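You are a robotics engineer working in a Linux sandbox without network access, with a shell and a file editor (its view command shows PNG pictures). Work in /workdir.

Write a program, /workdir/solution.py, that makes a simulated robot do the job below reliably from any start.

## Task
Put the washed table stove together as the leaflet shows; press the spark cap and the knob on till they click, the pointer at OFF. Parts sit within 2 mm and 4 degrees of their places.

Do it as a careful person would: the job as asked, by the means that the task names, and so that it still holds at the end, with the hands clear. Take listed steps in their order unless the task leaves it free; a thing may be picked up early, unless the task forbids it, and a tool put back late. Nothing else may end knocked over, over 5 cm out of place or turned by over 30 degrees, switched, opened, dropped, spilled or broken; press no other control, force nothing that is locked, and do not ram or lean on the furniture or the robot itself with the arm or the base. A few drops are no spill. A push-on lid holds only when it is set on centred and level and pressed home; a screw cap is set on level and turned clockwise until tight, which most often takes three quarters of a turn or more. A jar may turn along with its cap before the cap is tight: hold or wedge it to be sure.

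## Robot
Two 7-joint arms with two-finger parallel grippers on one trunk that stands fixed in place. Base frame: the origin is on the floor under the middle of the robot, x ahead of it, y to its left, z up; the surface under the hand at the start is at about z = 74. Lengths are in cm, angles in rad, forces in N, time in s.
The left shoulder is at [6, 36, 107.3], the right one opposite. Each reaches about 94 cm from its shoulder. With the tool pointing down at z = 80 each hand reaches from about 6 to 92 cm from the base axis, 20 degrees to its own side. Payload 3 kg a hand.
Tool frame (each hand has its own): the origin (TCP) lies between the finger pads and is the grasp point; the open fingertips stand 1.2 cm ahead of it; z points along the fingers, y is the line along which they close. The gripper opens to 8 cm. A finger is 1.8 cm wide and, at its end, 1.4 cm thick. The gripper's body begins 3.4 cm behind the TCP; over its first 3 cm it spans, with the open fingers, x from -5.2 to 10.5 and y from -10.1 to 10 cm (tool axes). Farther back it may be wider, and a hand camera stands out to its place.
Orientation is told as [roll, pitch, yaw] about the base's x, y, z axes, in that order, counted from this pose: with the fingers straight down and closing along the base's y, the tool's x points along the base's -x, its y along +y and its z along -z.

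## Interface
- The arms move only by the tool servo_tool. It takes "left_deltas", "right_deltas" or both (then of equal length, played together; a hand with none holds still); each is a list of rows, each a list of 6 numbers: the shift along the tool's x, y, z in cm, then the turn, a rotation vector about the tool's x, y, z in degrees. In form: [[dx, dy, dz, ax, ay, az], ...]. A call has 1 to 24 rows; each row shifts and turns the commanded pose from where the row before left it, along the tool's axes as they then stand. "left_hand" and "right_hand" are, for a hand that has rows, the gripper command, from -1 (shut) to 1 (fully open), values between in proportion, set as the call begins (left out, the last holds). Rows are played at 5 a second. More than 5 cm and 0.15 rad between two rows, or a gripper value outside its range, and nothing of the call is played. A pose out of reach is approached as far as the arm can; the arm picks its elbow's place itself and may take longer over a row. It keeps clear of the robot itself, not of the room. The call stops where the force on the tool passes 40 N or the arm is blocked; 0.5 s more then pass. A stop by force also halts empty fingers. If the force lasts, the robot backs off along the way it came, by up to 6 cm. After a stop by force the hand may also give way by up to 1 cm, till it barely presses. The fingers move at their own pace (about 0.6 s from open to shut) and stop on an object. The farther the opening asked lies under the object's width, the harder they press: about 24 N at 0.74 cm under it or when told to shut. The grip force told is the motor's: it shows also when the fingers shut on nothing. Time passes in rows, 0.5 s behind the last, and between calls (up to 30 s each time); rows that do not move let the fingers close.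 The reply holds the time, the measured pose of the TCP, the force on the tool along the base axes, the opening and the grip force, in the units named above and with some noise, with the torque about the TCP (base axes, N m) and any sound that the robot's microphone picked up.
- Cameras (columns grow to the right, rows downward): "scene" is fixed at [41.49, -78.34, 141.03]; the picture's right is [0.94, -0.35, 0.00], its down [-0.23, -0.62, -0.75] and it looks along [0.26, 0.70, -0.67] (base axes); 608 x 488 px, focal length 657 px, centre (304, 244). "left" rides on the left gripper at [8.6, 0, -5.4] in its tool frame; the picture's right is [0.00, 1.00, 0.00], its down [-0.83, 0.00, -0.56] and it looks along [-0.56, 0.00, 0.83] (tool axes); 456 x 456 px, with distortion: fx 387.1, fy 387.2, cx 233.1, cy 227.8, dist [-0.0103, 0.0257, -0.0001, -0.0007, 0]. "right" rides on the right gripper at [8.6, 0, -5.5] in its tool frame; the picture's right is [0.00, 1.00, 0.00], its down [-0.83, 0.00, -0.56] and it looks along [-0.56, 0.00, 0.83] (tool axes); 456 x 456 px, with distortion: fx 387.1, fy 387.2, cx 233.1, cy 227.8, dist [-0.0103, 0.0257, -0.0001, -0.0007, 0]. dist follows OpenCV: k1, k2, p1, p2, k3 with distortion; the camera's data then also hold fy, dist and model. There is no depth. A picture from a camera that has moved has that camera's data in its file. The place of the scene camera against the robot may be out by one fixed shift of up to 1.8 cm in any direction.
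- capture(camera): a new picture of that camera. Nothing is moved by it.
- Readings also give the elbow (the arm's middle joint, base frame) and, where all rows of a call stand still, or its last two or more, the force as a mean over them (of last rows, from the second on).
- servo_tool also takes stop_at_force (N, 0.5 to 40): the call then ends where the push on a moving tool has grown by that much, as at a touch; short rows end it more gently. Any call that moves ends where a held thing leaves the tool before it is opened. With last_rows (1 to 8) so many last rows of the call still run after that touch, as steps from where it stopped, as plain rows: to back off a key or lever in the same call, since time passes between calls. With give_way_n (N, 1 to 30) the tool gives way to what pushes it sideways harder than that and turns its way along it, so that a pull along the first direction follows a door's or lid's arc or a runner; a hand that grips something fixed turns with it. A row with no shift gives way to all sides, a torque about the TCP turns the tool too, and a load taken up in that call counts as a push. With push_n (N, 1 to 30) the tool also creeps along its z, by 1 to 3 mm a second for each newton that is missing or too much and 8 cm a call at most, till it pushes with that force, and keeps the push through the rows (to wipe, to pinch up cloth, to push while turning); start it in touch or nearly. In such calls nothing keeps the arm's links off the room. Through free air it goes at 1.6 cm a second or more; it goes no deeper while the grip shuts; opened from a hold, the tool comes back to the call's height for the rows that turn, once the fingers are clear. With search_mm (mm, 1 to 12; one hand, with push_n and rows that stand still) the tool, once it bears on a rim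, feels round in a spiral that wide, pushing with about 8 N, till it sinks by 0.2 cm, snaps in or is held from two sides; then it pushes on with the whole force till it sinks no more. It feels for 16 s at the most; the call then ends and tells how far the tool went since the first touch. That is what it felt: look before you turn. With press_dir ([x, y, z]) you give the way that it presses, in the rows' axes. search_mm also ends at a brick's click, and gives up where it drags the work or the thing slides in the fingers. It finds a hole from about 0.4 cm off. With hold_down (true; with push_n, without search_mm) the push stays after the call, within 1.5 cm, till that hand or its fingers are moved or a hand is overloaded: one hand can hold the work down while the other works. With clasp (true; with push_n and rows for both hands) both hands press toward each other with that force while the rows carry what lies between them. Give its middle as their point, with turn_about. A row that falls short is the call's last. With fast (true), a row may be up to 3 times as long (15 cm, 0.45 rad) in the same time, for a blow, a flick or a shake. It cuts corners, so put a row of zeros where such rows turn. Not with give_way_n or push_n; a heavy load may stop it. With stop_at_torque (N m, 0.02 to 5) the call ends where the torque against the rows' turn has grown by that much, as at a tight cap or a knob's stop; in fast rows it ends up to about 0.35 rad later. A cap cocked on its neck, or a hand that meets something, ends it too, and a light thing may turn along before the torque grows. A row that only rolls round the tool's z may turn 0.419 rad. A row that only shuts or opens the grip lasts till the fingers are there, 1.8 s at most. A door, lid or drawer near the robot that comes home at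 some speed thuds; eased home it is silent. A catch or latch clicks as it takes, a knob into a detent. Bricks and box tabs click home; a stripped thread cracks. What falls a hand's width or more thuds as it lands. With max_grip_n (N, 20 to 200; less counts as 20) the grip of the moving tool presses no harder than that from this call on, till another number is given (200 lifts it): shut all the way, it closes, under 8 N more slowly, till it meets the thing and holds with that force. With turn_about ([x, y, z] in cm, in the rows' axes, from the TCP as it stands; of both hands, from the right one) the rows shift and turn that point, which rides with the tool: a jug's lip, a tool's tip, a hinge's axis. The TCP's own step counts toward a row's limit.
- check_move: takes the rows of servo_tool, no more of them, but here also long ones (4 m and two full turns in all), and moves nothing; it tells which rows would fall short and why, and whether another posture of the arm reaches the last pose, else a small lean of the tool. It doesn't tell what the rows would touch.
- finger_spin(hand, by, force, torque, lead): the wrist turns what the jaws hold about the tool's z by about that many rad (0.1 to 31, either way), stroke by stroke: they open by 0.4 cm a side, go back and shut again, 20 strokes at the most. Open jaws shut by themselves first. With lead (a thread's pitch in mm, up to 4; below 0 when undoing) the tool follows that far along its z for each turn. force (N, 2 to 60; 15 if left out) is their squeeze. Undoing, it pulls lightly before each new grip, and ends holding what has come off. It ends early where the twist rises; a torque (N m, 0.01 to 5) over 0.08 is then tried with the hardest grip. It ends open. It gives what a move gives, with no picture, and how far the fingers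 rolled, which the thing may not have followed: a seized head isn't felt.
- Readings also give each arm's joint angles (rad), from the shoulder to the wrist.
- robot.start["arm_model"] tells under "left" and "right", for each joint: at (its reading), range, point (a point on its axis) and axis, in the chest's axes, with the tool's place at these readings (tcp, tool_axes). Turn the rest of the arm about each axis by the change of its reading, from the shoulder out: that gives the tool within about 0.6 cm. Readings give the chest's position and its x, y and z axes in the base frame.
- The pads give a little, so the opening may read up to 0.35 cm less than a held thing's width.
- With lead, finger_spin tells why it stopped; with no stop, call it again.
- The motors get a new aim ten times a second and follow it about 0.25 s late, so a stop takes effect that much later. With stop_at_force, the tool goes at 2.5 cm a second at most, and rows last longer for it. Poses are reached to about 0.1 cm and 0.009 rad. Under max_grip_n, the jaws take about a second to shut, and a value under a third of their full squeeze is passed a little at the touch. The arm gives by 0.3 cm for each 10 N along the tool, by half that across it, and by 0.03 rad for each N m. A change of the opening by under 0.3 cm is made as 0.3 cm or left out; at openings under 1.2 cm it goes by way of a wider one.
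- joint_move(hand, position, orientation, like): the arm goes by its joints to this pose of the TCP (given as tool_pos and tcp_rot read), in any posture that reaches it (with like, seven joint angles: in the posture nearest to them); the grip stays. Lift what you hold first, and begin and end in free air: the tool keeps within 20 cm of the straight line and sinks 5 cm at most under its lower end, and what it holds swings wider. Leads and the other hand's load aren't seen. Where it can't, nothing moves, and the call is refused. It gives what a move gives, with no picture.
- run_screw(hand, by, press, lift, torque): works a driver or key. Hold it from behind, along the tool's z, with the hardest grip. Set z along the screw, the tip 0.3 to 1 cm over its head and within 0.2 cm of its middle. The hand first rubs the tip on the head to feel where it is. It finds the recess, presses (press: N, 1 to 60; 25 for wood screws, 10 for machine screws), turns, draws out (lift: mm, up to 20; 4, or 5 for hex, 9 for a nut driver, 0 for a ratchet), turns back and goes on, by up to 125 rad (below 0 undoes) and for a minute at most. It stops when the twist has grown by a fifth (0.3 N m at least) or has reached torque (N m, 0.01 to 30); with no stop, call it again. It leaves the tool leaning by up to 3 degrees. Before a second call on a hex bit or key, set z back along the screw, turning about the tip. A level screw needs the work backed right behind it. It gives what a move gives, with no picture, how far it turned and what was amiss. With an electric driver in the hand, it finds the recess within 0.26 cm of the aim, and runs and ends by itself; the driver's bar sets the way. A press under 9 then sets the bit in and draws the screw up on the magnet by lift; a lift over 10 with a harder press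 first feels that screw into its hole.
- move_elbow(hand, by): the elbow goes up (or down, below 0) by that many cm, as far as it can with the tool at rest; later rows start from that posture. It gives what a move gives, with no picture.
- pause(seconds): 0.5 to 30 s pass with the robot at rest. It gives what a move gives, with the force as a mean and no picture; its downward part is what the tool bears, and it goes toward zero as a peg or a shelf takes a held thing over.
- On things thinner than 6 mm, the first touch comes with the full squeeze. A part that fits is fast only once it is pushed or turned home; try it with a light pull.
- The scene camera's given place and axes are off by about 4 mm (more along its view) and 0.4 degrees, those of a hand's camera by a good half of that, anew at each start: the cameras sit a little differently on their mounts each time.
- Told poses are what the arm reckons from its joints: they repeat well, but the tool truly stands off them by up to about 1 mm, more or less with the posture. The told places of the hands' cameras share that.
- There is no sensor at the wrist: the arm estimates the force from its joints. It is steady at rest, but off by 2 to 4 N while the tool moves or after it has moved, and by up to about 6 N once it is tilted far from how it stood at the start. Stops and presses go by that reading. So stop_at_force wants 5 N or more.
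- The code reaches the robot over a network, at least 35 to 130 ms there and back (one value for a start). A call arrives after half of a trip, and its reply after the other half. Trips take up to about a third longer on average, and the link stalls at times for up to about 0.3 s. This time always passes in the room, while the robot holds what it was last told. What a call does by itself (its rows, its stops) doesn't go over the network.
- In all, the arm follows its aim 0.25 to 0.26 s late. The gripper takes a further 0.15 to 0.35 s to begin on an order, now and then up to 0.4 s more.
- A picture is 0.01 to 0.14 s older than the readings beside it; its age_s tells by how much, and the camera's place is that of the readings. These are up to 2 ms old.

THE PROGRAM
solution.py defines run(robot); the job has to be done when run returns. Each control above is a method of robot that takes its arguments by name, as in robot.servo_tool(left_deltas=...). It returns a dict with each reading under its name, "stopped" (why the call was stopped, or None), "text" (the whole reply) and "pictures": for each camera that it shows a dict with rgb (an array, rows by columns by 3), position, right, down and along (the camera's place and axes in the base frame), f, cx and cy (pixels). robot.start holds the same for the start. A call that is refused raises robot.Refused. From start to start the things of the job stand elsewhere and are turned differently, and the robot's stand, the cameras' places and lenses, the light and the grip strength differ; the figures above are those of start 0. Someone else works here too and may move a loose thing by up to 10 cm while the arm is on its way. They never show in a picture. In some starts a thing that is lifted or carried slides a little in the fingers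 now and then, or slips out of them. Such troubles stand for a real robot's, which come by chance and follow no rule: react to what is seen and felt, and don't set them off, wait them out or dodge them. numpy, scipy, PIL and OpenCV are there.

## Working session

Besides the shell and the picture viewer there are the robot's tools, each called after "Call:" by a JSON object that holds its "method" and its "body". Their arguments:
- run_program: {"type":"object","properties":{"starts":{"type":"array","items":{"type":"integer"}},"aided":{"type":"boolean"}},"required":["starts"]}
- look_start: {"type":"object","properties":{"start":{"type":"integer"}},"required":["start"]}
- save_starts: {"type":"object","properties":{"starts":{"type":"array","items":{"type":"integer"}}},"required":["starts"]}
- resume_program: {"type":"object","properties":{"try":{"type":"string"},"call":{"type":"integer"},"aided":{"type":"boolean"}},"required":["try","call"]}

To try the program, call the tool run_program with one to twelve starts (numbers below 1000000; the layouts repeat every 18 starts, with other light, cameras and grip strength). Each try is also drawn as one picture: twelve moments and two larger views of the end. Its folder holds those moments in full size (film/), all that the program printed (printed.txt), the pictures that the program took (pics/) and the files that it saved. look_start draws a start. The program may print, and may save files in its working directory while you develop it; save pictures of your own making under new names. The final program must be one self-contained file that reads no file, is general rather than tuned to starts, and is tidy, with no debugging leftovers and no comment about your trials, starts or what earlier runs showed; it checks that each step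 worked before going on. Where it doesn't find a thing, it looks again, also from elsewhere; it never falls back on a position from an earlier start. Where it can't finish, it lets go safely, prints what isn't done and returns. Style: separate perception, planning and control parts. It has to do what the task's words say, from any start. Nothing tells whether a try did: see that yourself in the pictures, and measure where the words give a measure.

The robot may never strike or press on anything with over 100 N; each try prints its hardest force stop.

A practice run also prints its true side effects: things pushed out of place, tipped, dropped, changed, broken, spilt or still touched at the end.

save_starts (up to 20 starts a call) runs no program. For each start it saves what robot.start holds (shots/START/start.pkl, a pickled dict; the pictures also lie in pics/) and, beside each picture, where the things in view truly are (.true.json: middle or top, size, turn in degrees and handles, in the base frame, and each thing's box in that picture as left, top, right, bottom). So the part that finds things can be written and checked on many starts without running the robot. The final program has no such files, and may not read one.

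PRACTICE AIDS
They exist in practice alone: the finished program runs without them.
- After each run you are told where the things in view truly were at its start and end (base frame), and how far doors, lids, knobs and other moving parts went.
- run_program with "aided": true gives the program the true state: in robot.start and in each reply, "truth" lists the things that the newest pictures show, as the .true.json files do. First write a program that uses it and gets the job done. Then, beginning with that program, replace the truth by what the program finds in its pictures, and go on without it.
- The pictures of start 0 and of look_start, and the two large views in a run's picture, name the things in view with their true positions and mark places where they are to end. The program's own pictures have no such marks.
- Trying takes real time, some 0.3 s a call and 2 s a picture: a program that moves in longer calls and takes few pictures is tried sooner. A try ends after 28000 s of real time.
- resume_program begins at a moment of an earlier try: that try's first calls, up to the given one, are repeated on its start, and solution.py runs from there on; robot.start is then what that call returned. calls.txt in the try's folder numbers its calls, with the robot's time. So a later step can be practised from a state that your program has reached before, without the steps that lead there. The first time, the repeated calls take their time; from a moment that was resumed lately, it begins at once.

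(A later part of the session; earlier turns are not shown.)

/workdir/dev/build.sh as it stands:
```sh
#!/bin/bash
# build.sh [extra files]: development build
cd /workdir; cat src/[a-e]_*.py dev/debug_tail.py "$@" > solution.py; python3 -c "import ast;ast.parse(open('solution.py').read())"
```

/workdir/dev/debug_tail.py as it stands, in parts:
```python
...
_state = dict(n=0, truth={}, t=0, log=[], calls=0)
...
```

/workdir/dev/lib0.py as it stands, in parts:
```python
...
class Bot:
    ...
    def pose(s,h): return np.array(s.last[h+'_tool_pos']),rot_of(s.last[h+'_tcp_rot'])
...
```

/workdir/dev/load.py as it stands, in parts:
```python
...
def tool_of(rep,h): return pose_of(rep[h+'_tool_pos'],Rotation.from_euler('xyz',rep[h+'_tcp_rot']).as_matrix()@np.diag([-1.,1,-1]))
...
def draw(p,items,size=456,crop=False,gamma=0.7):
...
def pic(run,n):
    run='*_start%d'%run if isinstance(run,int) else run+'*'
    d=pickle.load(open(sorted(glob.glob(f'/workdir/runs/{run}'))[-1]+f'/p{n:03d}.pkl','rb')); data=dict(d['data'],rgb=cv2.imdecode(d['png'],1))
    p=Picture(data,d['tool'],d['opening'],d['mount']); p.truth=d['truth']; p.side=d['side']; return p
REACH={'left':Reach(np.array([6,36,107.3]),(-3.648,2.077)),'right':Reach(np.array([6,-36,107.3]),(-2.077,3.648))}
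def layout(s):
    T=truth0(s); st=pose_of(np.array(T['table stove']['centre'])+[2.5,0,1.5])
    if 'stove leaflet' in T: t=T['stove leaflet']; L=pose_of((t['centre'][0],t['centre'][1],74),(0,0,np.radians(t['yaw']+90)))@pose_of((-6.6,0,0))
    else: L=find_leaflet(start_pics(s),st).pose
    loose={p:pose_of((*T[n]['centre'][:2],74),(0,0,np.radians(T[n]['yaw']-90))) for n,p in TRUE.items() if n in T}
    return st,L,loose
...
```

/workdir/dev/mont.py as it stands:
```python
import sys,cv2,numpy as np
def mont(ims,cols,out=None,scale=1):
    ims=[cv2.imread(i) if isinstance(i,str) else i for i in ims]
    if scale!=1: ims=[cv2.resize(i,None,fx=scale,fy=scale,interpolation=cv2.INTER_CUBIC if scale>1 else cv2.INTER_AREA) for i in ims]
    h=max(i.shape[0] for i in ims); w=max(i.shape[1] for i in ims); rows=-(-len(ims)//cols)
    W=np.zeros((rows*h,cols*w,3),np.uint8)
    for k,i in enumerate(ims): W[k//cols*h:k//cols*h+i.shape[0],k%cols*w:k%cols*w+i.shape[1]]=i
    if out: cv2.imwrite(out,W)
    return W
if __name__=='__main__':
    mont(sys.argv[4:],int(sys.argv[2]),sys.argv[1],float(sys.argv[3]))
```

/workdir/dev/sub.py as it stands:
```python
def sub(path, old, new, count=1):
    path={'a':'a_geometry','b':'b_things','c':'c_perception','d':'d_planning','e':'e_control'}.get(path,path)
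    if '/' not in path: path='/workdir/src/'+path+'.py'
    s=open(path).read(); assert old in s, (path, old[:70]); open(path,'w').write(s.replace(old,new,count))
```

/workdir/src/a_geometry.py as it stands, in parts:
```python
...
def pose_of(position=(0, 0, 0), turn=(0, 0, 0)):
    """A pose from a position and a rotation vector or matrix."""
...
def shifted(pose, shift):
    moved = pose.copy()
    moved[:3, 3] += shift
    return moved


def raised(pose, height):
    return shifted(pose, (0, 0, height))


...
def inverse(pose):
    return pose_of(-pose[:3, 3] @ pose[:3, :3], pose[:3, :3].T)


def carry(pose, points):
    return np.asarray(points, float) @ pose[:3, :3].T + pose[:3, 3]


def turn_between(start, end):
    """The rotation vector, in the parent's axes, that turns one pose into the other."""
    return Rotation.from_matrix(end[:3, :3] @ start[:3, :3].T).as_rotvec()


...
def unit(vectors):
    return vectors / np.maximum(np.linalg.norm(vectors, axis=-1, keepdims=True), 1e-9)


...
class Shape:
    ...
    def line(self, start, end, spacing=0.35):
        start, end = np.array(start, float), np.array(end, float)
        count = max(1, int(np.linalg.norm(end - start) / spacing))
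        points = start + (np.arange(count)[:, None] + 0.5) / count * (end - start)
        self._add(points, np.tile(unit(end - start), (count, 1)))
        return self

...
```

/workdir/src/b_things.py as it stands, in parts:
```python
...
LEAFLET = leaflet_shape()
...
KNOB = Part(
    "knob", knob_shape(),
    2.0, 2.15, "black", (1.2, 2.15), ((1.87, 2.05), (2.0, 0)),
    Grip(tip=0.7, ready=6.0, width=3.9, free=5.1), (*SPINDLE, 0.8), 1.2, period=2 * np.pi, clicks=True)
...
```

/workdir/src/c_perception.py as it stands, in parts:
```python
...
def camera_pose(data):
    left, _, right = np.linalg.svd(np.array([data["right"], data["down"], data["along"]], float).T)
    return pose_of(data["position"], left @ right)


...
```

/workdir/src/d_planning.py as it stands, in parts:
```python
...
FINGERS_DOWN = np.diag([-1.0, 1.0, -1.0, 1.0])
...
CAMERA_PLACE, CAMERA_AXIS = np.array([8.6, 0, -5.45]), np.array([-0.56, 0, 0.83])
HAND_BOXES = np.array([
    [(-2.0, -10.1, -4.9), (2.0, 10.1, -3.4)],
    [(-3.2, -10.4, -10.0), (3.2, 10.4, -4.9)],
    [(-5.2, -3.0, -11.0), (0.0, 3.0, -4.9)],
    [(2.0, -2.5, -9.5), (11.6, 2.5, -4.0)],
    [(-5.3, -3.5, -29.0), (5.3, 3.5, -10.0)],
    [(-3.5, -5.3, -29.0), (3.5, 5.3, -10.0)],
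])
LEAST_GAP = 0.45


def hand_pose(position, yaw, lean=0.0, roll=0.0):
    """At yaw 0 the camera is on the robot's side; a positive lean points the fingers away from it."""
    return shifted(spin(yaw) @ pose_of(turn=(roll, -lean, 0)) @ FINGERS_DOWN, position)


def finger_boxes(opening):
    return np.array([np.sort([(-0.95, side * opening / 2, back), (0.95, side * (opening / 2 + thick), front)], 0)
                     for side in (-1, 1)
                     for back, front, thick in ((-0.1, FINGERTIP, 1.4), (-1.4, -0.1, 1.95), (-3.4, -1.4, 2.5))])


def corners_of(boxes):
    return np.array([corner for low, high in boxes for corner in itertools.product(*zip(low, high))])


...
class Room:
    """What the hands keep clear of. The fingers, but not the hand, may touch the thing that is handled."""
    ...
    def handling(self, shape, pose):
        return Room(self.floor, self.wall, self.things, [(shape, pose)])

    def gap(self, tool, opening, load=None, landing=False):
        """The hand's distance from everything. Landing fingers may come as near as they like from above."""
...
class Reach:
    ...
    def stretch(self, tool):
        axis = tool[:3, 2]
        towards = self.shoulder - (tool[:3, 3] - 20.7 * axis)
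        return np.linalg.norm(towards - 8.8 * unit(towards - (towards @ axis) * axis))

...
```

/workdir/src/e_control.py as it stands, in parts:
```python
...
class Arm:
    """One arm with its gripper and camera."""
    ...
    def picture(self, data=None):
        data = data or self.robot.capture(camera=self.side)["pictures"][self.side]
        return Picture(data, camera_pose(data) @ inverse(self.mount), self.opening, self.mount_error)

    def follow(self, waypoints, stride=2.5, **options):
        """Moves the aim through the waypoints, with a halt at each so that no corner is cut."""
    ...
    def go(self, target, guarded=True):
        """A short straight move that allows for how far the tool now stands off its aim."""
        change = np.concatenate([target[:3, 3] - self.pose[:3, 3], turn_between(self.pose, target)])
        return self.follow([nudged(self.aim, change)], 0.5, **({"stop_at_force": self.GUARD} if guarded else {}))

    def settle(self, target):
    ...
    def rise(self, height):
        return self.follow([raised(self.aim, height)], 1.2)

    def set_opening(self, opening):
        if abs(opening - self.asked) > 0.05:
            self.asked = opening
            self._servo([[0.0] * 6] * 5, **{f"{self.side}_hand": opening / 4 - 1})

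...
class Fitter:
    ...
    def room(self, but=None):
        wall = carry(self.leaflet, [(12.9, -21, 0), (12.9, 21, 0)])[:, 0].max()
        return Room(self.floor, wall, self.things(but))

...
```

Call:
{"method": "run_program", "body": {"starts": [12], "aided": true}}

```text
start 12: the program ran to its end; ended at 95 s after 30 calls; force stops 4, the hardest at 40 N; side effects: none; picture: runs/013_start12/film.png
truly, at the start (base frame, cm): blue spill dish middle [64.6, -8.5, 74.7], turned -83.0 degrees; burner body middle [49.3, -7.7, 75.4], turned 174.0 degrees; small brass crown middle [54.4, 25.8, 75.0], turned 12.0 degrees; small flame disc middle [60.4, 26.1, 74.6], turned 156.0 degrees; large brass crown middle [47.1, -23.5, 74.7], turned 84.0 degrees; black flame ring middle [51.3, 43.5, 74.5], turned 122.0 degrees; pan support middle [74.4, 46.0, 77.0], turned -123.0 degrees; chrome bezel middle [56.7, -22.2, 74.3], turned -80.0 degrees; stove knob middle [82.9, -24.5, 75.1], turned -100.0 degrees; table stove middle [58.5, 11.0, 77.5], turned -90.0 degrees; stove leaflet middle [81.3, 3.7, 88.7], turned -89.0 degrees; press handle middle [49.8, 59.3, 74.8], turned -180.0 degrees; coconut cham-cham middle [51.8, -47.2, 75.5], turned -180.0 degrees
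truly, at the end (base frame, cm): blue spill dish middle [64.6, -8.5, 74.7], turned -83.0 degrees; burner body middle [49.3, -7.7, 75.4], turned 174.0 degrees; small brass crown middle [54.4, 25.8, 75.0], turned 12.0 degrees; small flame disc middle [60.4, 26.1, 74.6], turned 156.0 degrees; large brass crown middle [47.1, -23.5, 74.7], turned 84.0 degrees; black flame ring middle [51.3, 43.5, 74.5], turned 122.0 degrees; pan support middle [74.4, 46.0, 77.0], turned -123.0 degrees; chrome bezel middle [56.7, -22.2, 74.3], turned -80.0 degrees; stove knob middle [82.9, -24.5, 75.1], turned -100.0 degrees; coconut cham-cham middle [51.8, -47.2, 75.5], turned -180.0 degrees; sweets plate middle [51.8, -50.0, 74.8], turned 90.0 degrees; coconut cham-cham middle [51.8, -52.7, 75.5], turned -180.0 degrees; table stove middle [58.5, 11.0, 77.5], turned -90.0 degrees; steel katori bowl middle [37.8, -43.5, 75.4], turned 90.0 degrees; stove leaflet middle [81.3, 3.7, 88.7], turned -89.0 degrees; steel katori bowl middle [37.8, -54.5, 75.4], turned 90.0 degrees
0 1.0 False [ 88.51 -38.07  87.96] model reaches 90.03 [0.1, -1.8, -2.4]
0 0.0 False [ 84.85 -38.01  80.07] model reaches 90.09 [-1.1, 0.4, -0.3]
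0 0.15 False [ 85.5  -37.88  79.97] model reaches 89.95 [-2.0, -0.1, -0.1]
0 0.3 False [ 86.36 -38.03  80.  ] model reaches 89.9 [0.5, -0.6, -0.9]
1.57 0 False [ 79.95 -37.85  80.02] model reaches 90.35 [-0.3, 0.9, 0.2]
0.79 0 False [ 81.74 -37.97  80.01] model reaches 91.34 [0.7, 1.4, -0.1]
0.79 0.3 False [ 82.81 -37.97  79.97] model reaches 91.35 [-1.1, 0.7, 0.7]
-1.57 0 False [ 79.77 -38.02  80.04] model reaches 90.11 [-30.6, 4.7, 15.3]
3.14 0 False [ 79.15 -38.07  80.03] model reaches 90.75 [-0.7, -0.1, 0.1]
```

```bash
cd /workdir/dev; python3 - <<'EOF'
from load import *
def scene_overlay(s,sides,Z=4,R=95):
    st=pickle.load(open(f'/workdir/shots/{s}/start.pkl','rb')); d=st['pictures']['scene']; out=[]
    for h in sides:
        tool=tool_of(st,h); cam=camera_pose(d)
        def pr(P):
            l=carry(inverse(cam),carry(tool,P)); return l[:,:2]/l[:,2:]*d['f']+[d['cx'],d['cy']]
        c=pr(np.array([[2,0,-9.]]))[0]; M=np.array([[Z,0,Z*(R-c[0])],[0,Z,Z*(R-c[1])]],float)
        im=cv2.warpAffine(d['rgb'][:,:,::-1].copy(),M,(2*R*Z,2*R*Z),flags=cv2.INTER_CUBIC)
        for lo,hi in HAND_BOXES[:4]:
            C=np.array(list(itertools.product(*zip(lo,hi)))); U=pr(C)@M[:,:2].T+M[:,2]
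            for i in range(8):
                for j in range(i):
                    if bin(i^j).count('1')==1: cv2.line(im,tuple(U[i].astype(int)),tuple(U[j].astype(int)),(0,255,0),1,cv2.LINE_AA)
        out.append(im)
    return out
mont(scene_overlay(11,['left'],6,60)+scene_overlay(11,['right'],3,120),2,'/workdir/pics/a.png')
EOF
```

```text
(no output)
```

View /workdir/pics/a.png

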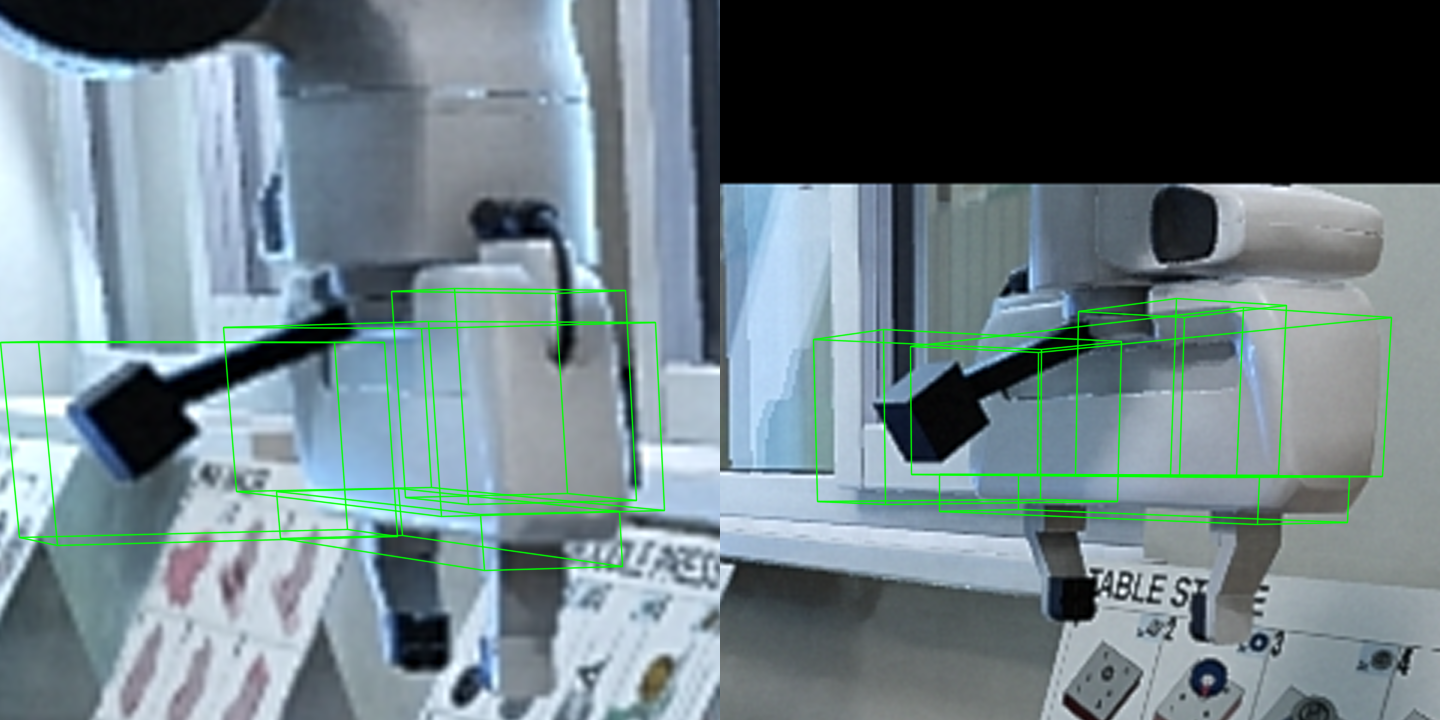

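```bash
cd /workdir/dev; cat > x1.py <<'EOF'


def run(robot):
    arm = Arm(robot, 'right')
    arm.set_opening(0)
    arm.follow([hand_pose((60, -40, 100), 0)])
    d = np.radians
    for yaw, lean, roll in ((0,0,0),(10,0,0),(20,0,0),(32,0,0),(60,0,0),(75,0,0),(90,0,0),(-10,0,0),(-20,0,0),(-32,0,0),(-45,0,0),(-60,0,0),(-75,0,0),(-90,0,0),(0,-6,0),(0,28,0),(0,40,0),(0,60,0),(20,28,0),(-20,28,0),(45,40,0),(-45,40,0),(90,0,20),(90,0,35),(180,-45,0),(150,0,0)):
        start = hand_pose((74, -40, 86), d(yaw), d(lean), d(roll))
        if start[0, 2] < -0.2: start = hand_pose((74, -40, 86), d(yaw), d(lean), -d(roll))
        model = carry(start, corners_of(np.vstack([HAND_BOXES, finger_boxes(0)])))[:, 0].max()
        near = shifted(start, (88.3 - model, 0, 0))
        arm.follow([start, near])
        ok = arm.follow([shifted(near, (6, 0, 0))], 0.2, stop_at_force=6)
        n = arm.pose[0, :3]
        print(yaw, lean, roll, ok, 'dir', n, 'support', round(89.95 - arm.pose[0, 3], 2), 'model', round(model - 74, 2))
        arm.follow([start])
EOF
bash build.sh dev/x1.py
```

```text
(no output)
```

Call:
{"method": "run_program", "body": {"starts": [12], "aided": true}}

```text
start 12: the program ran to its end; ended at 211 s after 82 calls; force stops 1, the hardest at 40 N; side effects: none; picture: runs/014_start12/film.png
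truly, at the start (base frame, cm): blue spill dish middle [64.6, -8.5, 74.7], turned -83.0 degrees; burner body middle [49.3, -7.7, 75.4], turned 174.0 degrees; small brass crown middle [54.4, 25.8, 75.0], turned 12.0 degrees; small flame disc middle [60.4, 26.1, 74.6], turned 156.0 degrees; large brass crown middle [47.1, -23.5, 74.7], turned 84.0 degrees; black flame ring middle [51.3, 43.5, 74.5], turned 122.0 degrees; pan support middle [74.4, 46.0, 77.0], turned -123.0 degrees; chrome bezel middle [56.7, -22.2, 74.3], turned -80.0 degrees; stove knob middle [82.9, -24.5, 75.1], turned -100.0 degrees; table stove middle [58.5, 11.0, 77.5], turned -90.0 degrees; stove leaflet middle [81.3, 3.7, 88.7], turned -89.0 degrees; press handle middle [49.8, 59.3, 74.8], turned -180.0 degrees; coconut cham-cham middle [51.8, -47.2, 75.5], turned -180.0 degrees
truly, at the end (base frame, cm): blue spill dish middle [64.6, -8.5, 74.7], turned -83.0 degrees; burner body middle [49.3, -7.7, 75.4], turned 174.0 degrees; small brass crown middle [54.4, 25.8, 75.0], turned 12.0 degrees; small flame disc middle [60.4, 26.1, 74.6], turned 156.0 degrees; large brass crown middle [47.1, -23.5, 74.7], turned 84.0 degrees; black flame ring middle [51.3, 43.5, 74.5], turned 122.0 degrees; pan support middle [74.4, 46.0, 77.0], turned -123.0 degrees; chrome bezel middle [56.7, -22.2, 74.3], turned -80.0 degrees; stove knob middle [82.9, -24.5, 75.1], turned -100.0 degrees; coconut cham-cham middle [51.8, -47.2, 75.5], turned -180.0 degrees; sweets plate middle [51.8, -50.0, 74.8], turned 90.0 degrees; coconut cham-cham middle [51.8, -52.7, 75.5], turned -180.0 degrees; table stove middle [58.5, 11.0, 77.5], turned -90.0 degrees; stove leaflet middle [81.3, 3.7, 88.7], turned -89.0 degrees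; steel katori bowl middle [37.8, -43.5, 75.4], turned 90.0 degrees; steel katori bowl middle [37.8, -54.5, 75.4], turned 90.0 degrees
0 0 0 False dir [-1.     0.     0.002] support 5.14 model 5.3
10 0 0 False dir [-0.986 -0.168  0.007] support 5.28 model 5.83
20 0 0 False dir [-0.938 -0.346 -0.009] support 5.81 model 6.56
32 0 0 False dir [-0.851 -0.525  0.007] support 6.84 model 8.22
60 0 0 False dir [-0.497 -0.868  0.001] support 9.4 model 10.61
75 0 0 False dir [-0.257 -0.966 -0.002] support 10.0 model 10.87
90 0 0 False dir [ 0.003 -1.    -0.004] support 9.99 model 10.4
-10 0 0 False dir [-0.985  0.172  0.004] support 5.29 model 5.83
-20 0 0 False dir [-0.938  0.346 -0.005] support 5.42 model 6.56
-32 0 0 False dir [-0.849  0.528  0.002] support 6.58 model 8.22
-45 0 0 False dir [-0.706  0.708  0.002] support 8.07 model 9.62
-60 0 0 False dir [-0.5    0.866 -0.   ] support 9.3 model 10.61
-75 0 0 False dir [-0.261  0.965  0.006] support 9.92 model 10.87
-90 0 0 False dir [ 0.001  1.    -0.007] support 10.41 model 10.4
0 -6 0 False dir [-0.994 -0.001 -0.106] support 6.69 model 8.3
0 28 0 False dir [-0.882 -0.001  0.471] support 2.39 model 2.29
0 40 0 False dir [-0.765 -0.002  0.644] support 1.4 model 1.5
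0 60 0 True dir [-0.626  0.002  0.78 ] support 9.9 model 1.51
20 28 0 False dir [-0.894 -0.334  0.299] support 3.77 model 4.05
-20 28 0 False dir [-0.832  0.339  0.439] support 2.84 model 4.05
45 40 0 False dir [-0.546 -0.7    0.461] support 5.68 model 6.86
-45 40 0 False dir [-0.549  0.697  0.461] support 5.6 model 6.86
90 0 20 False dir [-0.009 -0.938  0.346] support 7.87 model 8.33
90 0 35 False dir [-0.002 -0.82   0.572] support 5.71 model 6.32
180 -45 0 False dir [0.708 0.005 0.706] support 3.24 model 5.37
150 0 0 False dir [ 0.865 -0.502  0.002] support 9.94 model 11.3
```

```bash
cd /workdir/dev; cat > w1.py <<'EOF'
from load import *
HB=np.array([[(-1.7,-10.1,-12.6),(1.7,10.4,-3.4)],[(-2.5,-6,-12.6),(2.5,6,-3.4)],[(-5.2,-1.7,-12.6),(3.2,1.7,-4.3)],[(2,-1.4,-10.5),(10.9,1.4,-5.6)],[(7,-1.4,-6),(9.7,1.4,-4.5)],
 [(-5.1,-2.2,-29),(5.1,2.2,-10)],[(-2.2,-5.1,-29),(2.2,5.1,-10)],[(-4,-4,-29),(4,4,-10)],[(-3.4,-9.5,-16),(3.4,0,-10)]])
HAND_BOXES=HB
import load; load.HAND_BOXES=HB
R=REACH['right']
for s in (11,12,13,16):
    st,L,loose=layout(s); k=loose[KNOB]; room=Room(74,st[0,3]+28.9,[(LEAFLET,L)]).handling(KNOB.shape,k); out=[]
    for yaw in np.radians(np.arange(-120,211,7.5)):
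      for lean in np.radians(np.arange(-65,46,5)):
        for side in (0,):
          for short in (0,0.5):
            t=hand_pose(k[:3,3]+(0,0,0.4+1.2*np.cos(lean)+0.9*abs(np.sin(lean))),yaw,lean); t=shifted(t,-short*unit(t[:3,2]*(1,1,0)))
            if R.stretch(t)>71.7: continue
            out.append((room.gap(t,5.2,landing=True),np.degrees(yaw),np.degrees(lean),short,R.stretch(t)))
    out.sort(reverse=True); print(s); print(np.array(out[:5])); print(np.array([o for o in out if abs(o[2])<6][:3]))
EOF
python3 w1.py
```

```text
11
[[  0.   210.   -40.     0.5   71.23]
 [  0.   210.   -40.     0.    71.66]
 [  0.   210.   -45.     0.5   70.87]
 [  0.   210.   -45.     0.    71.3 ]
 [  0.   210.   -50.     0.5   70.65]]
[]
12
[[  1.62  -7.5    0.     0.5   69.83]
 [  1.62  -7.5    0.     0.    69.83]
 [  1.5  -15.     0.     0.5   69.83]
 [  1.5  -15.     0.     0.    69.83]
 [  1.46   0.     0.     0.5   69.83]]
[[  1.62  -7.5    0.     0.5   69.83]
 [  1.62  -7.5    0.     0.    69.83]
 [  1.5  -15.     0.     0.5   69.83]]
13
[[   1.85   52.5    25.      0.5    62.13]
 [   1.64   52.5    20.      0.5    62.89]
 [   1.48 -120.    -40.      0.5    61.5 ]
 [   1.48   52.5    25.      0.     62.47]
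 [   1.33  -30.     -5.      0.5    69.07]]
[[  1.33 -30.    -5.     0.5   69.07]
 [  1.27 -22.5   -5.     0.5   69.24]
 [  1.12 -30.    -5.     0.    68.68]]
16
[[  2.49 -30.     5.     0.    71.  ]
 [  2.4  -22.5    5.     0.    70.89]
 [  2.38 -30.     5.     0.5   70.6 ]
 [  1.96  37.5   20.     0.5   67.13]
 [  1.93 -30.    10.     0.    69.77]]
[[  2.49 -30.     5.     0.    71.  ]
 [  2.4  -22.5    5.     0.    70.89]
 [  2.38 -30.     5.     0.5   70.6 ]]
```

```bash
cd /workdir/dev; cat > x1.py <<'EOF'


def run(robot):
    arm = Arm(robot, 'right')
    arm.set_opening(0)
    def knob():
        rep = robot.capture(camera='scene'); return [(t['centre'], t['yaw'], t['size']) for t in rep['truth'] if t['name'] in ('stove knob', 'stove leaflet')]
    arm.follow([hand_pose((70, -36, 100), 0)])
    for roll, depth, on, pull in ((0.52, 0.12, 0.6, 4), (0.52, 0.25, 0.0, 4), (0.2, 0.12, 0.0, 4)):
        k = np.array(knob()[0][0]); print('knob', knob())
        tool = hand_pose(0, np.pi / 2, 0, roll)
        if tool[0, 2] < 0: tool = hand_pose(0, np.pi / 2, 0, -roll)
        tips = carry(tool, [(0, y, 1.2) for y in (-1.35, 1.35)]); tip = tips[tips[:, 2].argmin()]
        tool = shifted(tool, (k[0] + on, k[1], 74 + 2.15) - tip)
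        print('stretch', arm.reach.stretch(tool), tool[:3, 3])
        arm.follow([shifted(tool, (-12, -4, 4)), shifted(tool, (0, 0, 2))])
        print('hover', arm.pose[:3, 3], _state['log'][-1]['joints'], _state['log'][-1]['force'])
        arm.picture()
        arm.settle(raised(tool, 0.4))
        for z in (0.1, 0, -0.1, -depth):
            arm.go(raised(tool, z), False); print(z, arm.pose[:3, 3] - tool[:3, 3], _state['log'][-1]['force'])
        arm.follow([shifted(arm.aim, (-pull, 0, 0))], 0.5)
        print('pulled', arm.pose[:3, 3] - tool[:3, 3], _state['log'][-1]['force'])
        arm.rise(2)
    print('knob', knob())
EOF
bash build.sh dev/x1.py
```

```text
(no output)
```

Call:
{"method": "run_program", "body": {"starts": [11], "aided": true}}

```text
start 11: the program ran to its end; ended at 43 s after 39 calls; force stops 10, the hardest at 240 N; side effects: none; picture: runs/015_start11/film.png
truly, at the start (base frame, cm): blue spill dish middle [73.8, -14.5, 74.7], turned -86.0 degrees; burner body middle [58.8, -12.0, 75.4], turned 128.0 degrees; small brass crown middle [65.2, 30.3, 75.0], turned 155.0 degrees; small flame disc middle [52.6, 21.6, 74.6], turned -14.0 degrees; large brass crown middle [61.1, -28.4, 74.7], turned 86.0 degrees; black flame ring middle [59.8, 40.4, 74.5], turned -20.0 degrees; pan support middle [78.9, 31.4, 77.0], turned 84.0 degrees; chrome bezel middle [76.7, -32.4, 74.3], turned -36.0 degrees; stove knob middle [93.6, -28.5, 75.1], turned -112.0 degrees; red spark cap middle [60.7, 22.4, 74.8], turned 148.0 degrees; table stove middle [68.5, 6.0, 77.5], turned -90.0 degrees; press handle middle [59.8, 54.3, 74.8], turned -180.0 degrees; stove leaflet middle [90.5, -0.7, 88.7], turned -91.0 degrees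; steel noodle bowl middle [46.8, 55.3, 75.4], turned -90.0 degrees; sweets plate middle [61.8, -55.0, 74.8], turned 90.0 degrees; dough roll middle [36.3, 55.3, 76.4], turned -90.0 degrees
truly, at the end (base frame, cm): blue spill dish middle [73.8, -14.5, 74.7], turned -86.0 degrees; burner body middle [58.8, -12.0, 75.4], turned 128.0 degrees; small brass crown middle [65.2, 30.3, 75.0], turned 155.0 degrees; small flame disc middle [52.6, 21.6, 74.6], turned -14.0 degrees; large brass crown middle [61.1, -28.4, 74.7], turned 86.0 degrees; black flame ring middle [59.8, 40.4, 74.5], turned -20.0 degrees; pan support middle [78.9, 31.4, 77.0], turned 84.0 degrees; chrome bezel middle [76.7, -32.4, 74.3], turned -36.0 degrees; stove knob middle [93.5, -28.5, 75.1], turned -113.0 degrees; red spark cap middle [60.7, 22.4, 74.8], turned 148.0 degrees; stove leaflet middle [90.5, -0.7, 88.7], turned -91.0 degrees; table stove middle [68.5, 6.0, 77.5], turned -90.0 degrees; sweets plate middle [61.8, -55.0, 74.8], turned 90.0 degrees; press handle middle [59.8, 54.3, 74.8], turned -180.0 degrees; steel noodle bowl middle [46.8, 55.3, 75.4], turned -90.0 degrees; dough roll middle [36.3, 55.3, 76.4], turned -90.0 degrees
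knob [([93.6, -28.5, 75.1], -112.0, [4.0, 4.0, 2.2]), ([90.5, -0.7, 88.7], -91.0, [42.0, 12.6, 29.3])]
stretch 72.91482846315697 [ 94.775 -28.5    77.862]
hover [ 93.47 -28.93  80.01] [-0.009, 1.358, 0.192, 0.756, -0.358, 0.524, -1.323] [-6.0, 0.7, 0.2]
0.1 [-0.865 -0.38   1.948] [-7.2, -0.8, 1.4]
0 [-0.295 -0.3    1.588] [-15.0, -1.2, 3.1]
-0.1 [-0.045 -0.27   1.338] [-11.2, -1.3, 0.6]
-0.12 [ 0.185 -0.24   1.148] [-12.6, -0.5, 0.9]
pulled [-3.795 -0.21   1.238] [0.0, -1.2, -0.4]
knob [([93.6, -28.5, 75.1], -112.0, [4.0, 4.0, 2.2]), ([90.5, -0.7, 88.7], -91.0, [42.0, 12.6, 29.3])]
stretch 72.33167781013546 [ 94.175 -28.5    77.862]
hover [ 93.13 -28.84  80.05] [-0.01, 1.356, 0.208, 0.744, -0.368, 0.578, -1.316] [-3.3, -1.6, -0.5]
0.1 [-0.065 -0.17   1.358] [-1.2, 1.6, -0.5]
0 [ 0.515 -0.27   0.658] [-1.9, -0.2, 0.4]
-0.1 [ 0.615 -0.23   0.688] [-10.2, -0.7, 3.2]
-0.25 [ 0.825 -0.09   0.568] [-18.9, -2.2, 1.7]
pulled [-3.335 -0.12   0.668] [-0.1, 0.5, 1.1]
knob [([93.5, -28.5, 75.1], -113.0, [4.0, 4.0, 2.2]), ([90.5, -0.7, 88.7], -91.0, [42.0, 12.6, 29.3])]
stretch 76.96965041433228 [ 94.585 -28.5    77.594]
hover [ 89.46 -30.2   80.67] [-0.005, 1.426, 0.276, 0.478, -0.314, 1.087, -1.431] [-1.1, -0.7, 1.5]
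0.1 [-5.155 -1.6    2.646] [-0.1, -0.9, 1.2]
0 [-5.155 -1.61   2.656] [0.0, -0.9, 1.2]
-0.1 [-5.105 -1.55   2.536] [0.4, -1.1, 1.2]
-0.12 [-5.095 -1.52   2.526] [0.4, -1.2, 1.2]
pulled [-8.945 -1.48   3.526] [1.9, -0.8, -0.1]
knob [([93.5, -28.5, 75.1], -113.0, [4.0, 4.0, 2.2]), ([90.5, -0.7, 88.7], -91.0, [42.0, 12.6, 29.3])]
```

```bash
cd /workdir/dev; python3 - <<'EOF'
from sub import sub
import re
s=open('/workdir/src/d_planning.py').read()
old=s[s.index('HAND_BOXES = np.array(['):s.index('LEAST_GAP')]
sub('d',old,'''HAND_BOXES = np.array([
    [(-1.7, -10.2, -12.6), (1.7, 10.2, -3.4)],  # body
    [(-2.5, -6.0, -12.6), (2.5, 6.0, -3.4)],
    [(-5.2, -1.7, -12.6), (3.2, 1.7, -4.3)],
    [(2.0, -1.4, -10.5), (10.9, 1.4, -5.6)],    # camera
    [(7.0, -1.4, -6.0), (9.7, 1.4, -4.5)],
    [(-5.1, -2.2, -29.0), (5.1, 2.2, -10.0)],   # wrist
    [(-2.2, -5.1, -29.0), (2.2, 5.1, -10.0)],
    [(-4.0, -4.0, -29.0), (4.0, 4.0, -10.0)],
    [(-3.0, -9.0, -16.0), (3.0, 9.0, -10.0)],
])
''')
EOF
cat > x1.py <<'EOF'


def run(robot):
    arm = Arm(robot, 'right')
    T = {t['name']: t for t in robot.start['truth']}
    t = T['stove leaflet']; L = pose_of((t['centre'][0], t['centre'][1], 74), (0, 0, np.radians(t['yaw'] + 90))) @ pose_of((-6.6, 0, 0))
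    room = Room(74, T['table stove']['centre'][0] + 2.5 + 28.9, [(LEAFLET, L)])
    def knob():
        rep = robot.capture(camera='scene'); return [(t['centre'], t['yaw']) for t in rep['truth'] if t['name'] in ('stove knob', 'stove leaflet')]
    arm.follow([hand_pose((60, -40, 100), 0)]); arm.follow([hand_pose((72, -40, 92), np.pi, -0.5)])
    for lean, depth, on, pull in ((0.78, 0.12, 0.0, 4), (0.78, 0.25, 0.5, 4), (0.6, 0.12, -0.5, 4)):
        k = np.array(knob()[0][0]); print('knob', knob())
        tool = hand_pose(0, np.pi, -lean)
        tips = carry(tool, [(x, -4.6, 1.2) for x in (-0.9, 0.9)]); tip = tips[tips[:, 2].argmin()]
        tool = shifted(tool, (k[0] + on, k[1] - 0.3, 74 + 2.15) - tip)
        print('stretch', arm.reach.stretch(tool), tool[:3, 3], 'gap', room.gap(tool, 8), room.gap(raised(tool, 2), 8))
        if room.gap(tool, 8) < 0.8: break
        arm.follow([shifted(tool, (-6, -2, 2))]); arm.follow([raised(tool, 2)], 0.5, stop_at_force=8)
        print('hover', arm.pose[:3, 3], _state['log'][-1]['joints'], _state['log'][-1]['force'])
        arm.picture()
        arm.settle(raised(tool, 0.4))
        for z in (0.1, 0, -0.1, -0.2, -0.2 - depth):
            arm.go(raised(tool, z), False); print(z, arm.pose[:3, 3] - tool[:3, 3], _state['log'][-1]['force'])
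        arm.follow([shifted(arm.aim, (-pull, 0, 0))], 0.5)
        print('pulled', arm.pose[:3, 3] - tool[:3, 3], _state['log'][-1]['force'])
        arm.rise(2)
    print('knob', knob())
EOF
bash build.sh dev/x1.py
```

```text
(no output)
```

Call:
{"method": "run_program", "body": {"starts": [11], "aided": true}}

```text
start 11: the program ran to its end; ended at 54 s after 46 calls; force stops 0; side effects: none; picture: runs/016_start11/film.png
truly, at the start (base frame, cm): blue spill dish middle [73.8, -14.5, 74.7], turned -86.0 degrees; burner body middle [58.8, -12.0, 75.4], turned 128.0 degrees; small brass crown middle [65.2, 30.3, 75.0], turned 155.0 degrees; small flame disc middle [52.6, 21.6, 74.6], turned -14.0 degrees; large brass crown middle [61.1, -28.4, 74.7], turned 86.0 degrees; black flame ring middle [59.8, 40.4, 74.5], turned -20.0 degrees; pan support middle [78.9, 31.4, 77.0], turned 84.0 degrees; chrome bezel middle [76.7, -32.4, 74.3], turned -36.0 degrees; stove knob middle [93.6, -28.5, 75.1], turned -112.0 degrees; red spark cap middle [60.7, 22.4, 74.8], turned 148.0 degrees; table stove middle [68.5, 6.0, 77.5], turned -90.0 degrees; press handle middle [59.8, 54.3, 74.8], turned -180.0 degrees; stove leaflet middle [90.5, -0.7, 88.7], turned -91.0 degrees; steel noodle bowl middle [46.8, 55.3, 75.4], turned -90.0 degrees; sweets plate middle [61.8, -55.0, 74.8], turned 90.0 degrees; dough roll middle [36.3, 55.3, 76.4], turned -90.0 degrees
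truly, at the end (base frame, cm): blue spill dish middle [73.8, -14.5, 74.7], turned -86.0 degrees; burner body middle [58.8, -12.0, 75.4], turned 128.0 degrees; small brass crown middle [65.2, 30.3, 75.0], turned 155.0 degrees; small flame disc middle [52.6, 21.6, 74.6], turned -14.0 degrees; large brass crown middle [61.1, -28.4, 74.7], turned 86.0 degrees; black flame ring middle [59.8, 40.4, 74.5], turned -20.0 degrees; pan support middle [78.9, 31.4, 77.0], turned 84.0 degrees; chrome bezel middle [76.7, -32.4, 74.3], turned -36.0 degrees; stove knob middle [81.5, -28.5, 75.1], turned -113.0 degrees; red spark cap middle [60.7, 22.4, 74.8], turned 148.0 degrees; sweets plate middle [61.8, -55.0, 74.8], turned 90.0 degrees; table stove middle [68.5, 6.0, 77.5], turned -90.0 degrees; stove leaflet middle [90.5, -0.7, 88.7], turned -91.0 degrees; press handle middle [59.8, 54.3, 74.8], turned -180.0 degrees; steel noodle bowl middle [46.8, 55.3, 75.4], turned -90.0 degrees; dough roll middle [36.3, 55.3, 76.4], turned -90.0 degrees
knob [([93.6, -28.5, 75.1], -112.0), ([90.5, -0.7, 88.7], -91.0)]
stretch 69.87453733753601 [ 93.396 -33.4    77.636] gap 1.5526490464777822 1.5457541749564427
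hover [ 93.38 -33.48  79.7 ] [-0.023, 1.299, 0.044, 1.0, -0.33, 0.072, -2.85] [-1.8, 1.8, 0.4]
0.1 [0.004 0.01  0.114] [-0.6, -0.7, 0.6]
0 [-0.016  0.     0.014] [-0.5, -0.8, 0.7]
-0.1 [ 0.084 -0.05  -0.026] [-0.6, -0.5, 2.2]
-0.2 [-0.036 -0.01  -0.046] [0.0, -0.9, 4.0]
-0.32 [ 0.024  0.    -0.096] [-0.9, -1.7, 7.5]
pulled [-3.896  0.01  -0.076] [1.7, -0.6, 7.8]
knob [([89.5, -28.3, 75.1], -113.0), ([90.5, -0.7, 88.7], -91.0)]
stretch 66.46004899172819 [ 89.796 -33.2    77.636] gap 1.3664387895204655 1.359543917999126
hover [ 89.72 -33.29  79.62] [0.017, 1.155, -0.047, 1.278, -0.408, -0.073, -2.705] [-1.7, 0.5, 1.0]
0.1 [ 0.074 -0.01   0.064] [-0.8, 0.7, -0.2]
0 [-0.046  0.04  -0.016] [-1.0, 0.8, 0.2]
-0.1 [-0.016 -0.08  -0.026] [-1.3, 0.9, 0.4]
-0.2 [ 0.074  0.06  -0.046] [-0.5, 0.6, 2.4]
-0.45 [-0.016  0.08  -0.066] [-3.1, -0.3, 8.7]
pulled [-3.946  0.05  -0.106] [0.5, -0.1, 9.6]
knob [([85.5, -28.3, 75.1], -113.0), ([90.5, -0.7, 88.7], -91.0)]
stretch 62.65054396349676 [ 85.065 -33.2    77.649] gap 1.8163191745672411 2.2190751163475015
hover [ 84.99 -33.35  79.65] [-0.028, 0.986, 0.028, 1.513, -0.391, 0.045, -2.777] [0.2, -0.4, -0.6]
0.1 [-0.095 -0.02   0.121] [-0.5, 0.6, 0.3]
0 [ 0.085 -0.02  -0.039] [-0.2, 0.6, 1.7]
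-0.1 [-0.015 -0.01  -0.009] [-0.5, 0.2, 2.5]
-0.2 [-0.015  0.01  -0.049] [-0.9, -0.4, 5.6]
-0.32 [ 0.005  0.03  -0.059] [-2.7, -0.9, 9.2]
pulled [-3.865  0.03  -0.059] [2.3, 0.3, 8.6]
knob [([81.5, -28.5, 75.1], -113.0), ([90.5, -0.7, 88.7], -91.0)]
```

```bash
cd /workdir/dev; cat > x1.py <<'EOF'


def run(robot):
    arm = Arm(robot, 'left')
    arm.set_opening(0)
    for y, z, lean in ((42, 84, 0), (50, 84, 0), (42, 92, 0), (42, 101, 0), (42, 106, 0), (34, 84, 0)):
        start = hand_pose((70, y, z), 0, lean)
        arm.follow([raised(start, 104 - z)]); arm.follow([start, shifted(start, (3, 0, 0))])
        ok = arm.follow([shifted(start, (14, 0, 0))], 0.25, stop_at_force=6)
        print(y, z, ok, arm.pose[:3, 3], 'rel collar', round(arm.pose[0, 3] - 61, 2))
        arm.follow([start])
    arm.follow([hand_pose((50, 36, 104), 0, 0.7)]); arm.picture()
EOF
bash build.sh dev/x1.py
```

```text
(no output)
```

Call:
{"method": "run_program", "body": {"starts": [13], "aided": true}}

```text
start 13: the program ran to its end; ended at 91 s after 33 calls; force stops 0; side effects: none; picture: runs/017_start13/film.png
truly, at the start (base frame, cm): blue spill dish middle [65.1, -12.1, 74.7], turned -91.0 degrees; burner body middle [44.1, -9.7, 75.4], turned 116.0 degrees; small brass crown middle [47.6, 34.6, 75.0], turned -90.0 degrees; small flame disc middle [50.4, 28.8, 74.6], turned -146.0 degrees; large brass crown middle [48.2, -22.6, 74.7], turned -167.0 degrees; black flame ring middle [50.5, 49.0, 74.5], turned 24.0 degrees; pan support middle [69.8, 39.2, 77.0], turned 34.0 degrees; chrome bezel middle [58.6, -24.7, 74.3], turned -91.0 degrees; stove knob middle [80.1, -22.7, 75.1], turned -133.0 degrees; red spark cap middle [47.7, 39.7,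 74.8], turned -69.0 degrees; table stove middle [58.5, 11.0, 77.5], turned -90.0 degrees; stove leaflet middle [80.7, 4.0, 88.7], turned -92.0 degrees
truly, at the end (base frame, cm): blue spill dish middle [65.1, -12.1, 74.7], turned -91.0 degrees; burner body middle [44.1, -9.7, 75.4], turned 116.0 degrees; small brass crown middle [47.6, 34.6, 75.0], turned -90.0 degrees; small flame disc middle [50.4, 28.8, 74.6], turned -146.0 degrees; large brass crown middle [48.2, -22.6, 74.7], turned -167.0 degrees; black flame ring middle [50.5, 49.0, 74.5], turned 24.0 degrees; pan support middle [69.8, 39.2, 77.0], turned 34.0 degrees; chrome bezel middle [58.6, -24.7, 74.3], turned -91.0 degrees; stove knob middle [80.1, -22.7, 75.1], turned -133.0 degrees; red spark cap middle [47.7, 39.7, 74.8], turned -69.0 degrees; table stove middle [58.5, 11.0, 77.5], turned -90.0 degrees; press handle middle [49.8, 59.3, 74.8], turned -180.0 degrees; stove leaflet middle [81.7, 3.9, 88.7], turned -95.0 degrees; steel noodle bowl middle [36.8, 60.3, 75.4], turned -90.0 degrees; dough roll middle [26.3, 60.3, 76.4], turned -90.0 degrees; dough saucer middle [26.3, 60.3, 74.6], turned 90.0 degrees
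42 84 False [78.45 42.01 83.91] rel collar 17.45
50 84 False [78.43 50.1  83.78] rel collar 17.43
42 92 False [78.78 42.03 91.98] rel collar 17.78
42 101 False [ 82.96  41.95 101.05] rel collar 21.96
42 106 True [ 83.77  42.07 105.93] rel collar 22.77
34 84 False [78.34 34.03 83.92] rel collar 17.34
```

```bash
cd /workdir/dev; grep "ring\|large" ../runs/012_start24/notes.txt | cut -c1-200; python3 - <<'EOF'
from load import *
L=pickle.load(open('/workdir/runs/012_start24/log.pkl','rb'))
for l in L:
    if 168<=l['call']<=178: print(l['call'],l['t'],l['pose'][:3,3],turn_between(FINGERS_DOWN,l['pose']),l['opening'],l['force'],{k[:7]:(v['centre'],v['size'][2]) for k,v in l['truth'].items() if k in('black flame ring','large brass crown')})
ims=[]
for n in (39,40,41): ims.append(draw(pic(24,n),[]))
mont(ims,3,'/workdir/pics/a.png')
EOF
```

```text
[195s c128 p33] plan large crown right (array([0., 0., 0.]), np.float64(0.0))
[209s c133 p34] standing large crown [ 52.683 -32.628  73.897] 0.0 0.769 215
[221s c141 p34] grip large crown [ 0.017  0.018 -0.017] 2.92
[222s c143 p35] held large crown [ 0.013 -0.02   2.191] [-0.003 -0.003  0.   ] 0.857 158 slid [ 0.013 -0.02   2.191] [-0.003 -0.003 -0.   ] 0.858
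[227s c145 p36] held large crown [ 0.028 -0.017  2.174] [-0.003  0.004 -0.   ] 0.752 157 slid [ 0.03  -0.017  2.171] [-0.003  0.005 -0.   ] 0.749
[231s c149 p36] set large crown True [ 0.021 -0.05  -0.013] [0.006 0.005 0.   ]
[234s c152 p37] seated large crown [0.078 0.027 0.002] 0.0 0.649 213 perched [0.096 0.045 0.02 ] 0.005 0.695
[234s c152 p37] plan flame ring left (array([0., 0., 0.]), np.float64(0.0))
[249s c157 p38] standing flame ring [54.635 28.658 74.148] 0.0 0.805 202
[261s c165 p38] grip flame ring [-0.075 -0.008 -0.048] 1.98
[263s c167 p39] held flame ring [-0.141  0.085  1.825] [ 0.002 -0.002 -0.   ] 0.85 150 slid [-0.139  0.085  1.822] [ 0.002 -0.002 -0.   ] 0.854
[267s c169 p40] held flame ring [-0.135  0.085  1.824] [-0.  0. -0.] 0.809 150 slid [-0.135  0.085  1.823] [-0.  0. -0.] 0.811
[273s c176 p40] set flame ring True [-0.062 -0.026 -0.003] [ 0.004  0.004 -0.002]
[277s c179 p41] seated flame ring [-0.311 -0.077 -0.001] 0.0 0.392 217 perched [-0.48  -0.051  0.486] 0.102 0.668
168 266.9 [65.87  1.12 87.92] [ 0.    0.01 -0.51] 2.0 [-0.6, 0.7, -1.2] {'large b': ([66.1, 1.1, 81.4], 1.5), 'black f': ([65.9, 1.2, 86.5], 1.1)}
170 268.5 [66.02  0.93 86.21] [-0.01  0.   -0.52] 2.0 [1.3, 0.1, -1.6] {'large b': ([66.1, 1.1, 81.4], 1.5), 'black f': ([66.1, 1.0, 84.8], 1.1)}
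171 269.2 [66.02  0.86 85.77] [ 0.    0.   -0.52] 2.0 [0.0, -0.3, 0.3] {'large b': ([66.1, 1.1, 81.4], 1.5), 'black f': ([66.1, 1.0, 84.3], 1.1)}
172 270.0 [65.93  0.92 85.4 ] [ 0.    0.01 -0.52] 2.0 [-0.6, -1.2, 1.4] {'large b': ([66.1, 1.1, 81.4], 1.5), 'black f': ([66.0, 1.0, 83.9], 1.1)}
173 270.7 [65.92  0.93 85.3 ] [ 0.    0.   -0.51] 2.0 [-0.8, -1.2, 0.9] {'large b': ([66.1, 1.1, 81.4], 1.5), 'black f': ([66.0, 1.0, 83.8], 1.1)}
174 271.5 [66.02  0.9  85.39] [ 0.    0.   -0.52] 2.02 [-0.4, -1.2, -0.1] {'large b': ([66.1, 1.1, 81.4], 1.5), 'black f': ([66.1, 1.0, 83.9], 1.1)}
175 272.2 [66.03  0.9  85.42] [ 0.    0.   -0.52] 2.02 [-0.6, -1.4, -0.4] {'large b': ([66.1, 1.1, 81.4], 1.5), 'black f': ([66.1, 1.0, 84.0], 1.1)}
176 273.0 [65.91  0.88 85.13] [ 0.    0.01 -0.52] 2.04 [0.2, -0.6, 0.9] {'large b': ([66.1, 1.1, 81.4], 1.5), 'black f': ([66.0, 1.0, 83.7], 1.1)}
177 275.4 [65.9   0.88 85.17] [ 0.    0.01 -0.52] 0.92 [0.1, -1.8, 0.3] {'large b': ([66.1, 1.1, 81.4], 1.5), 'black f': ([65.6, 1.0, 82.6], 1.1)}
178 276.8 [65.91  0.95 89.6 ] [ 0.    0.01 -0.52] 0.92 [0.0, -2.3, -1.5] {'large b': ([66.1, 1.1, 81.4], 1.5), 'black f': ([65.6, 1.0, 82.6], 1.1)}
```

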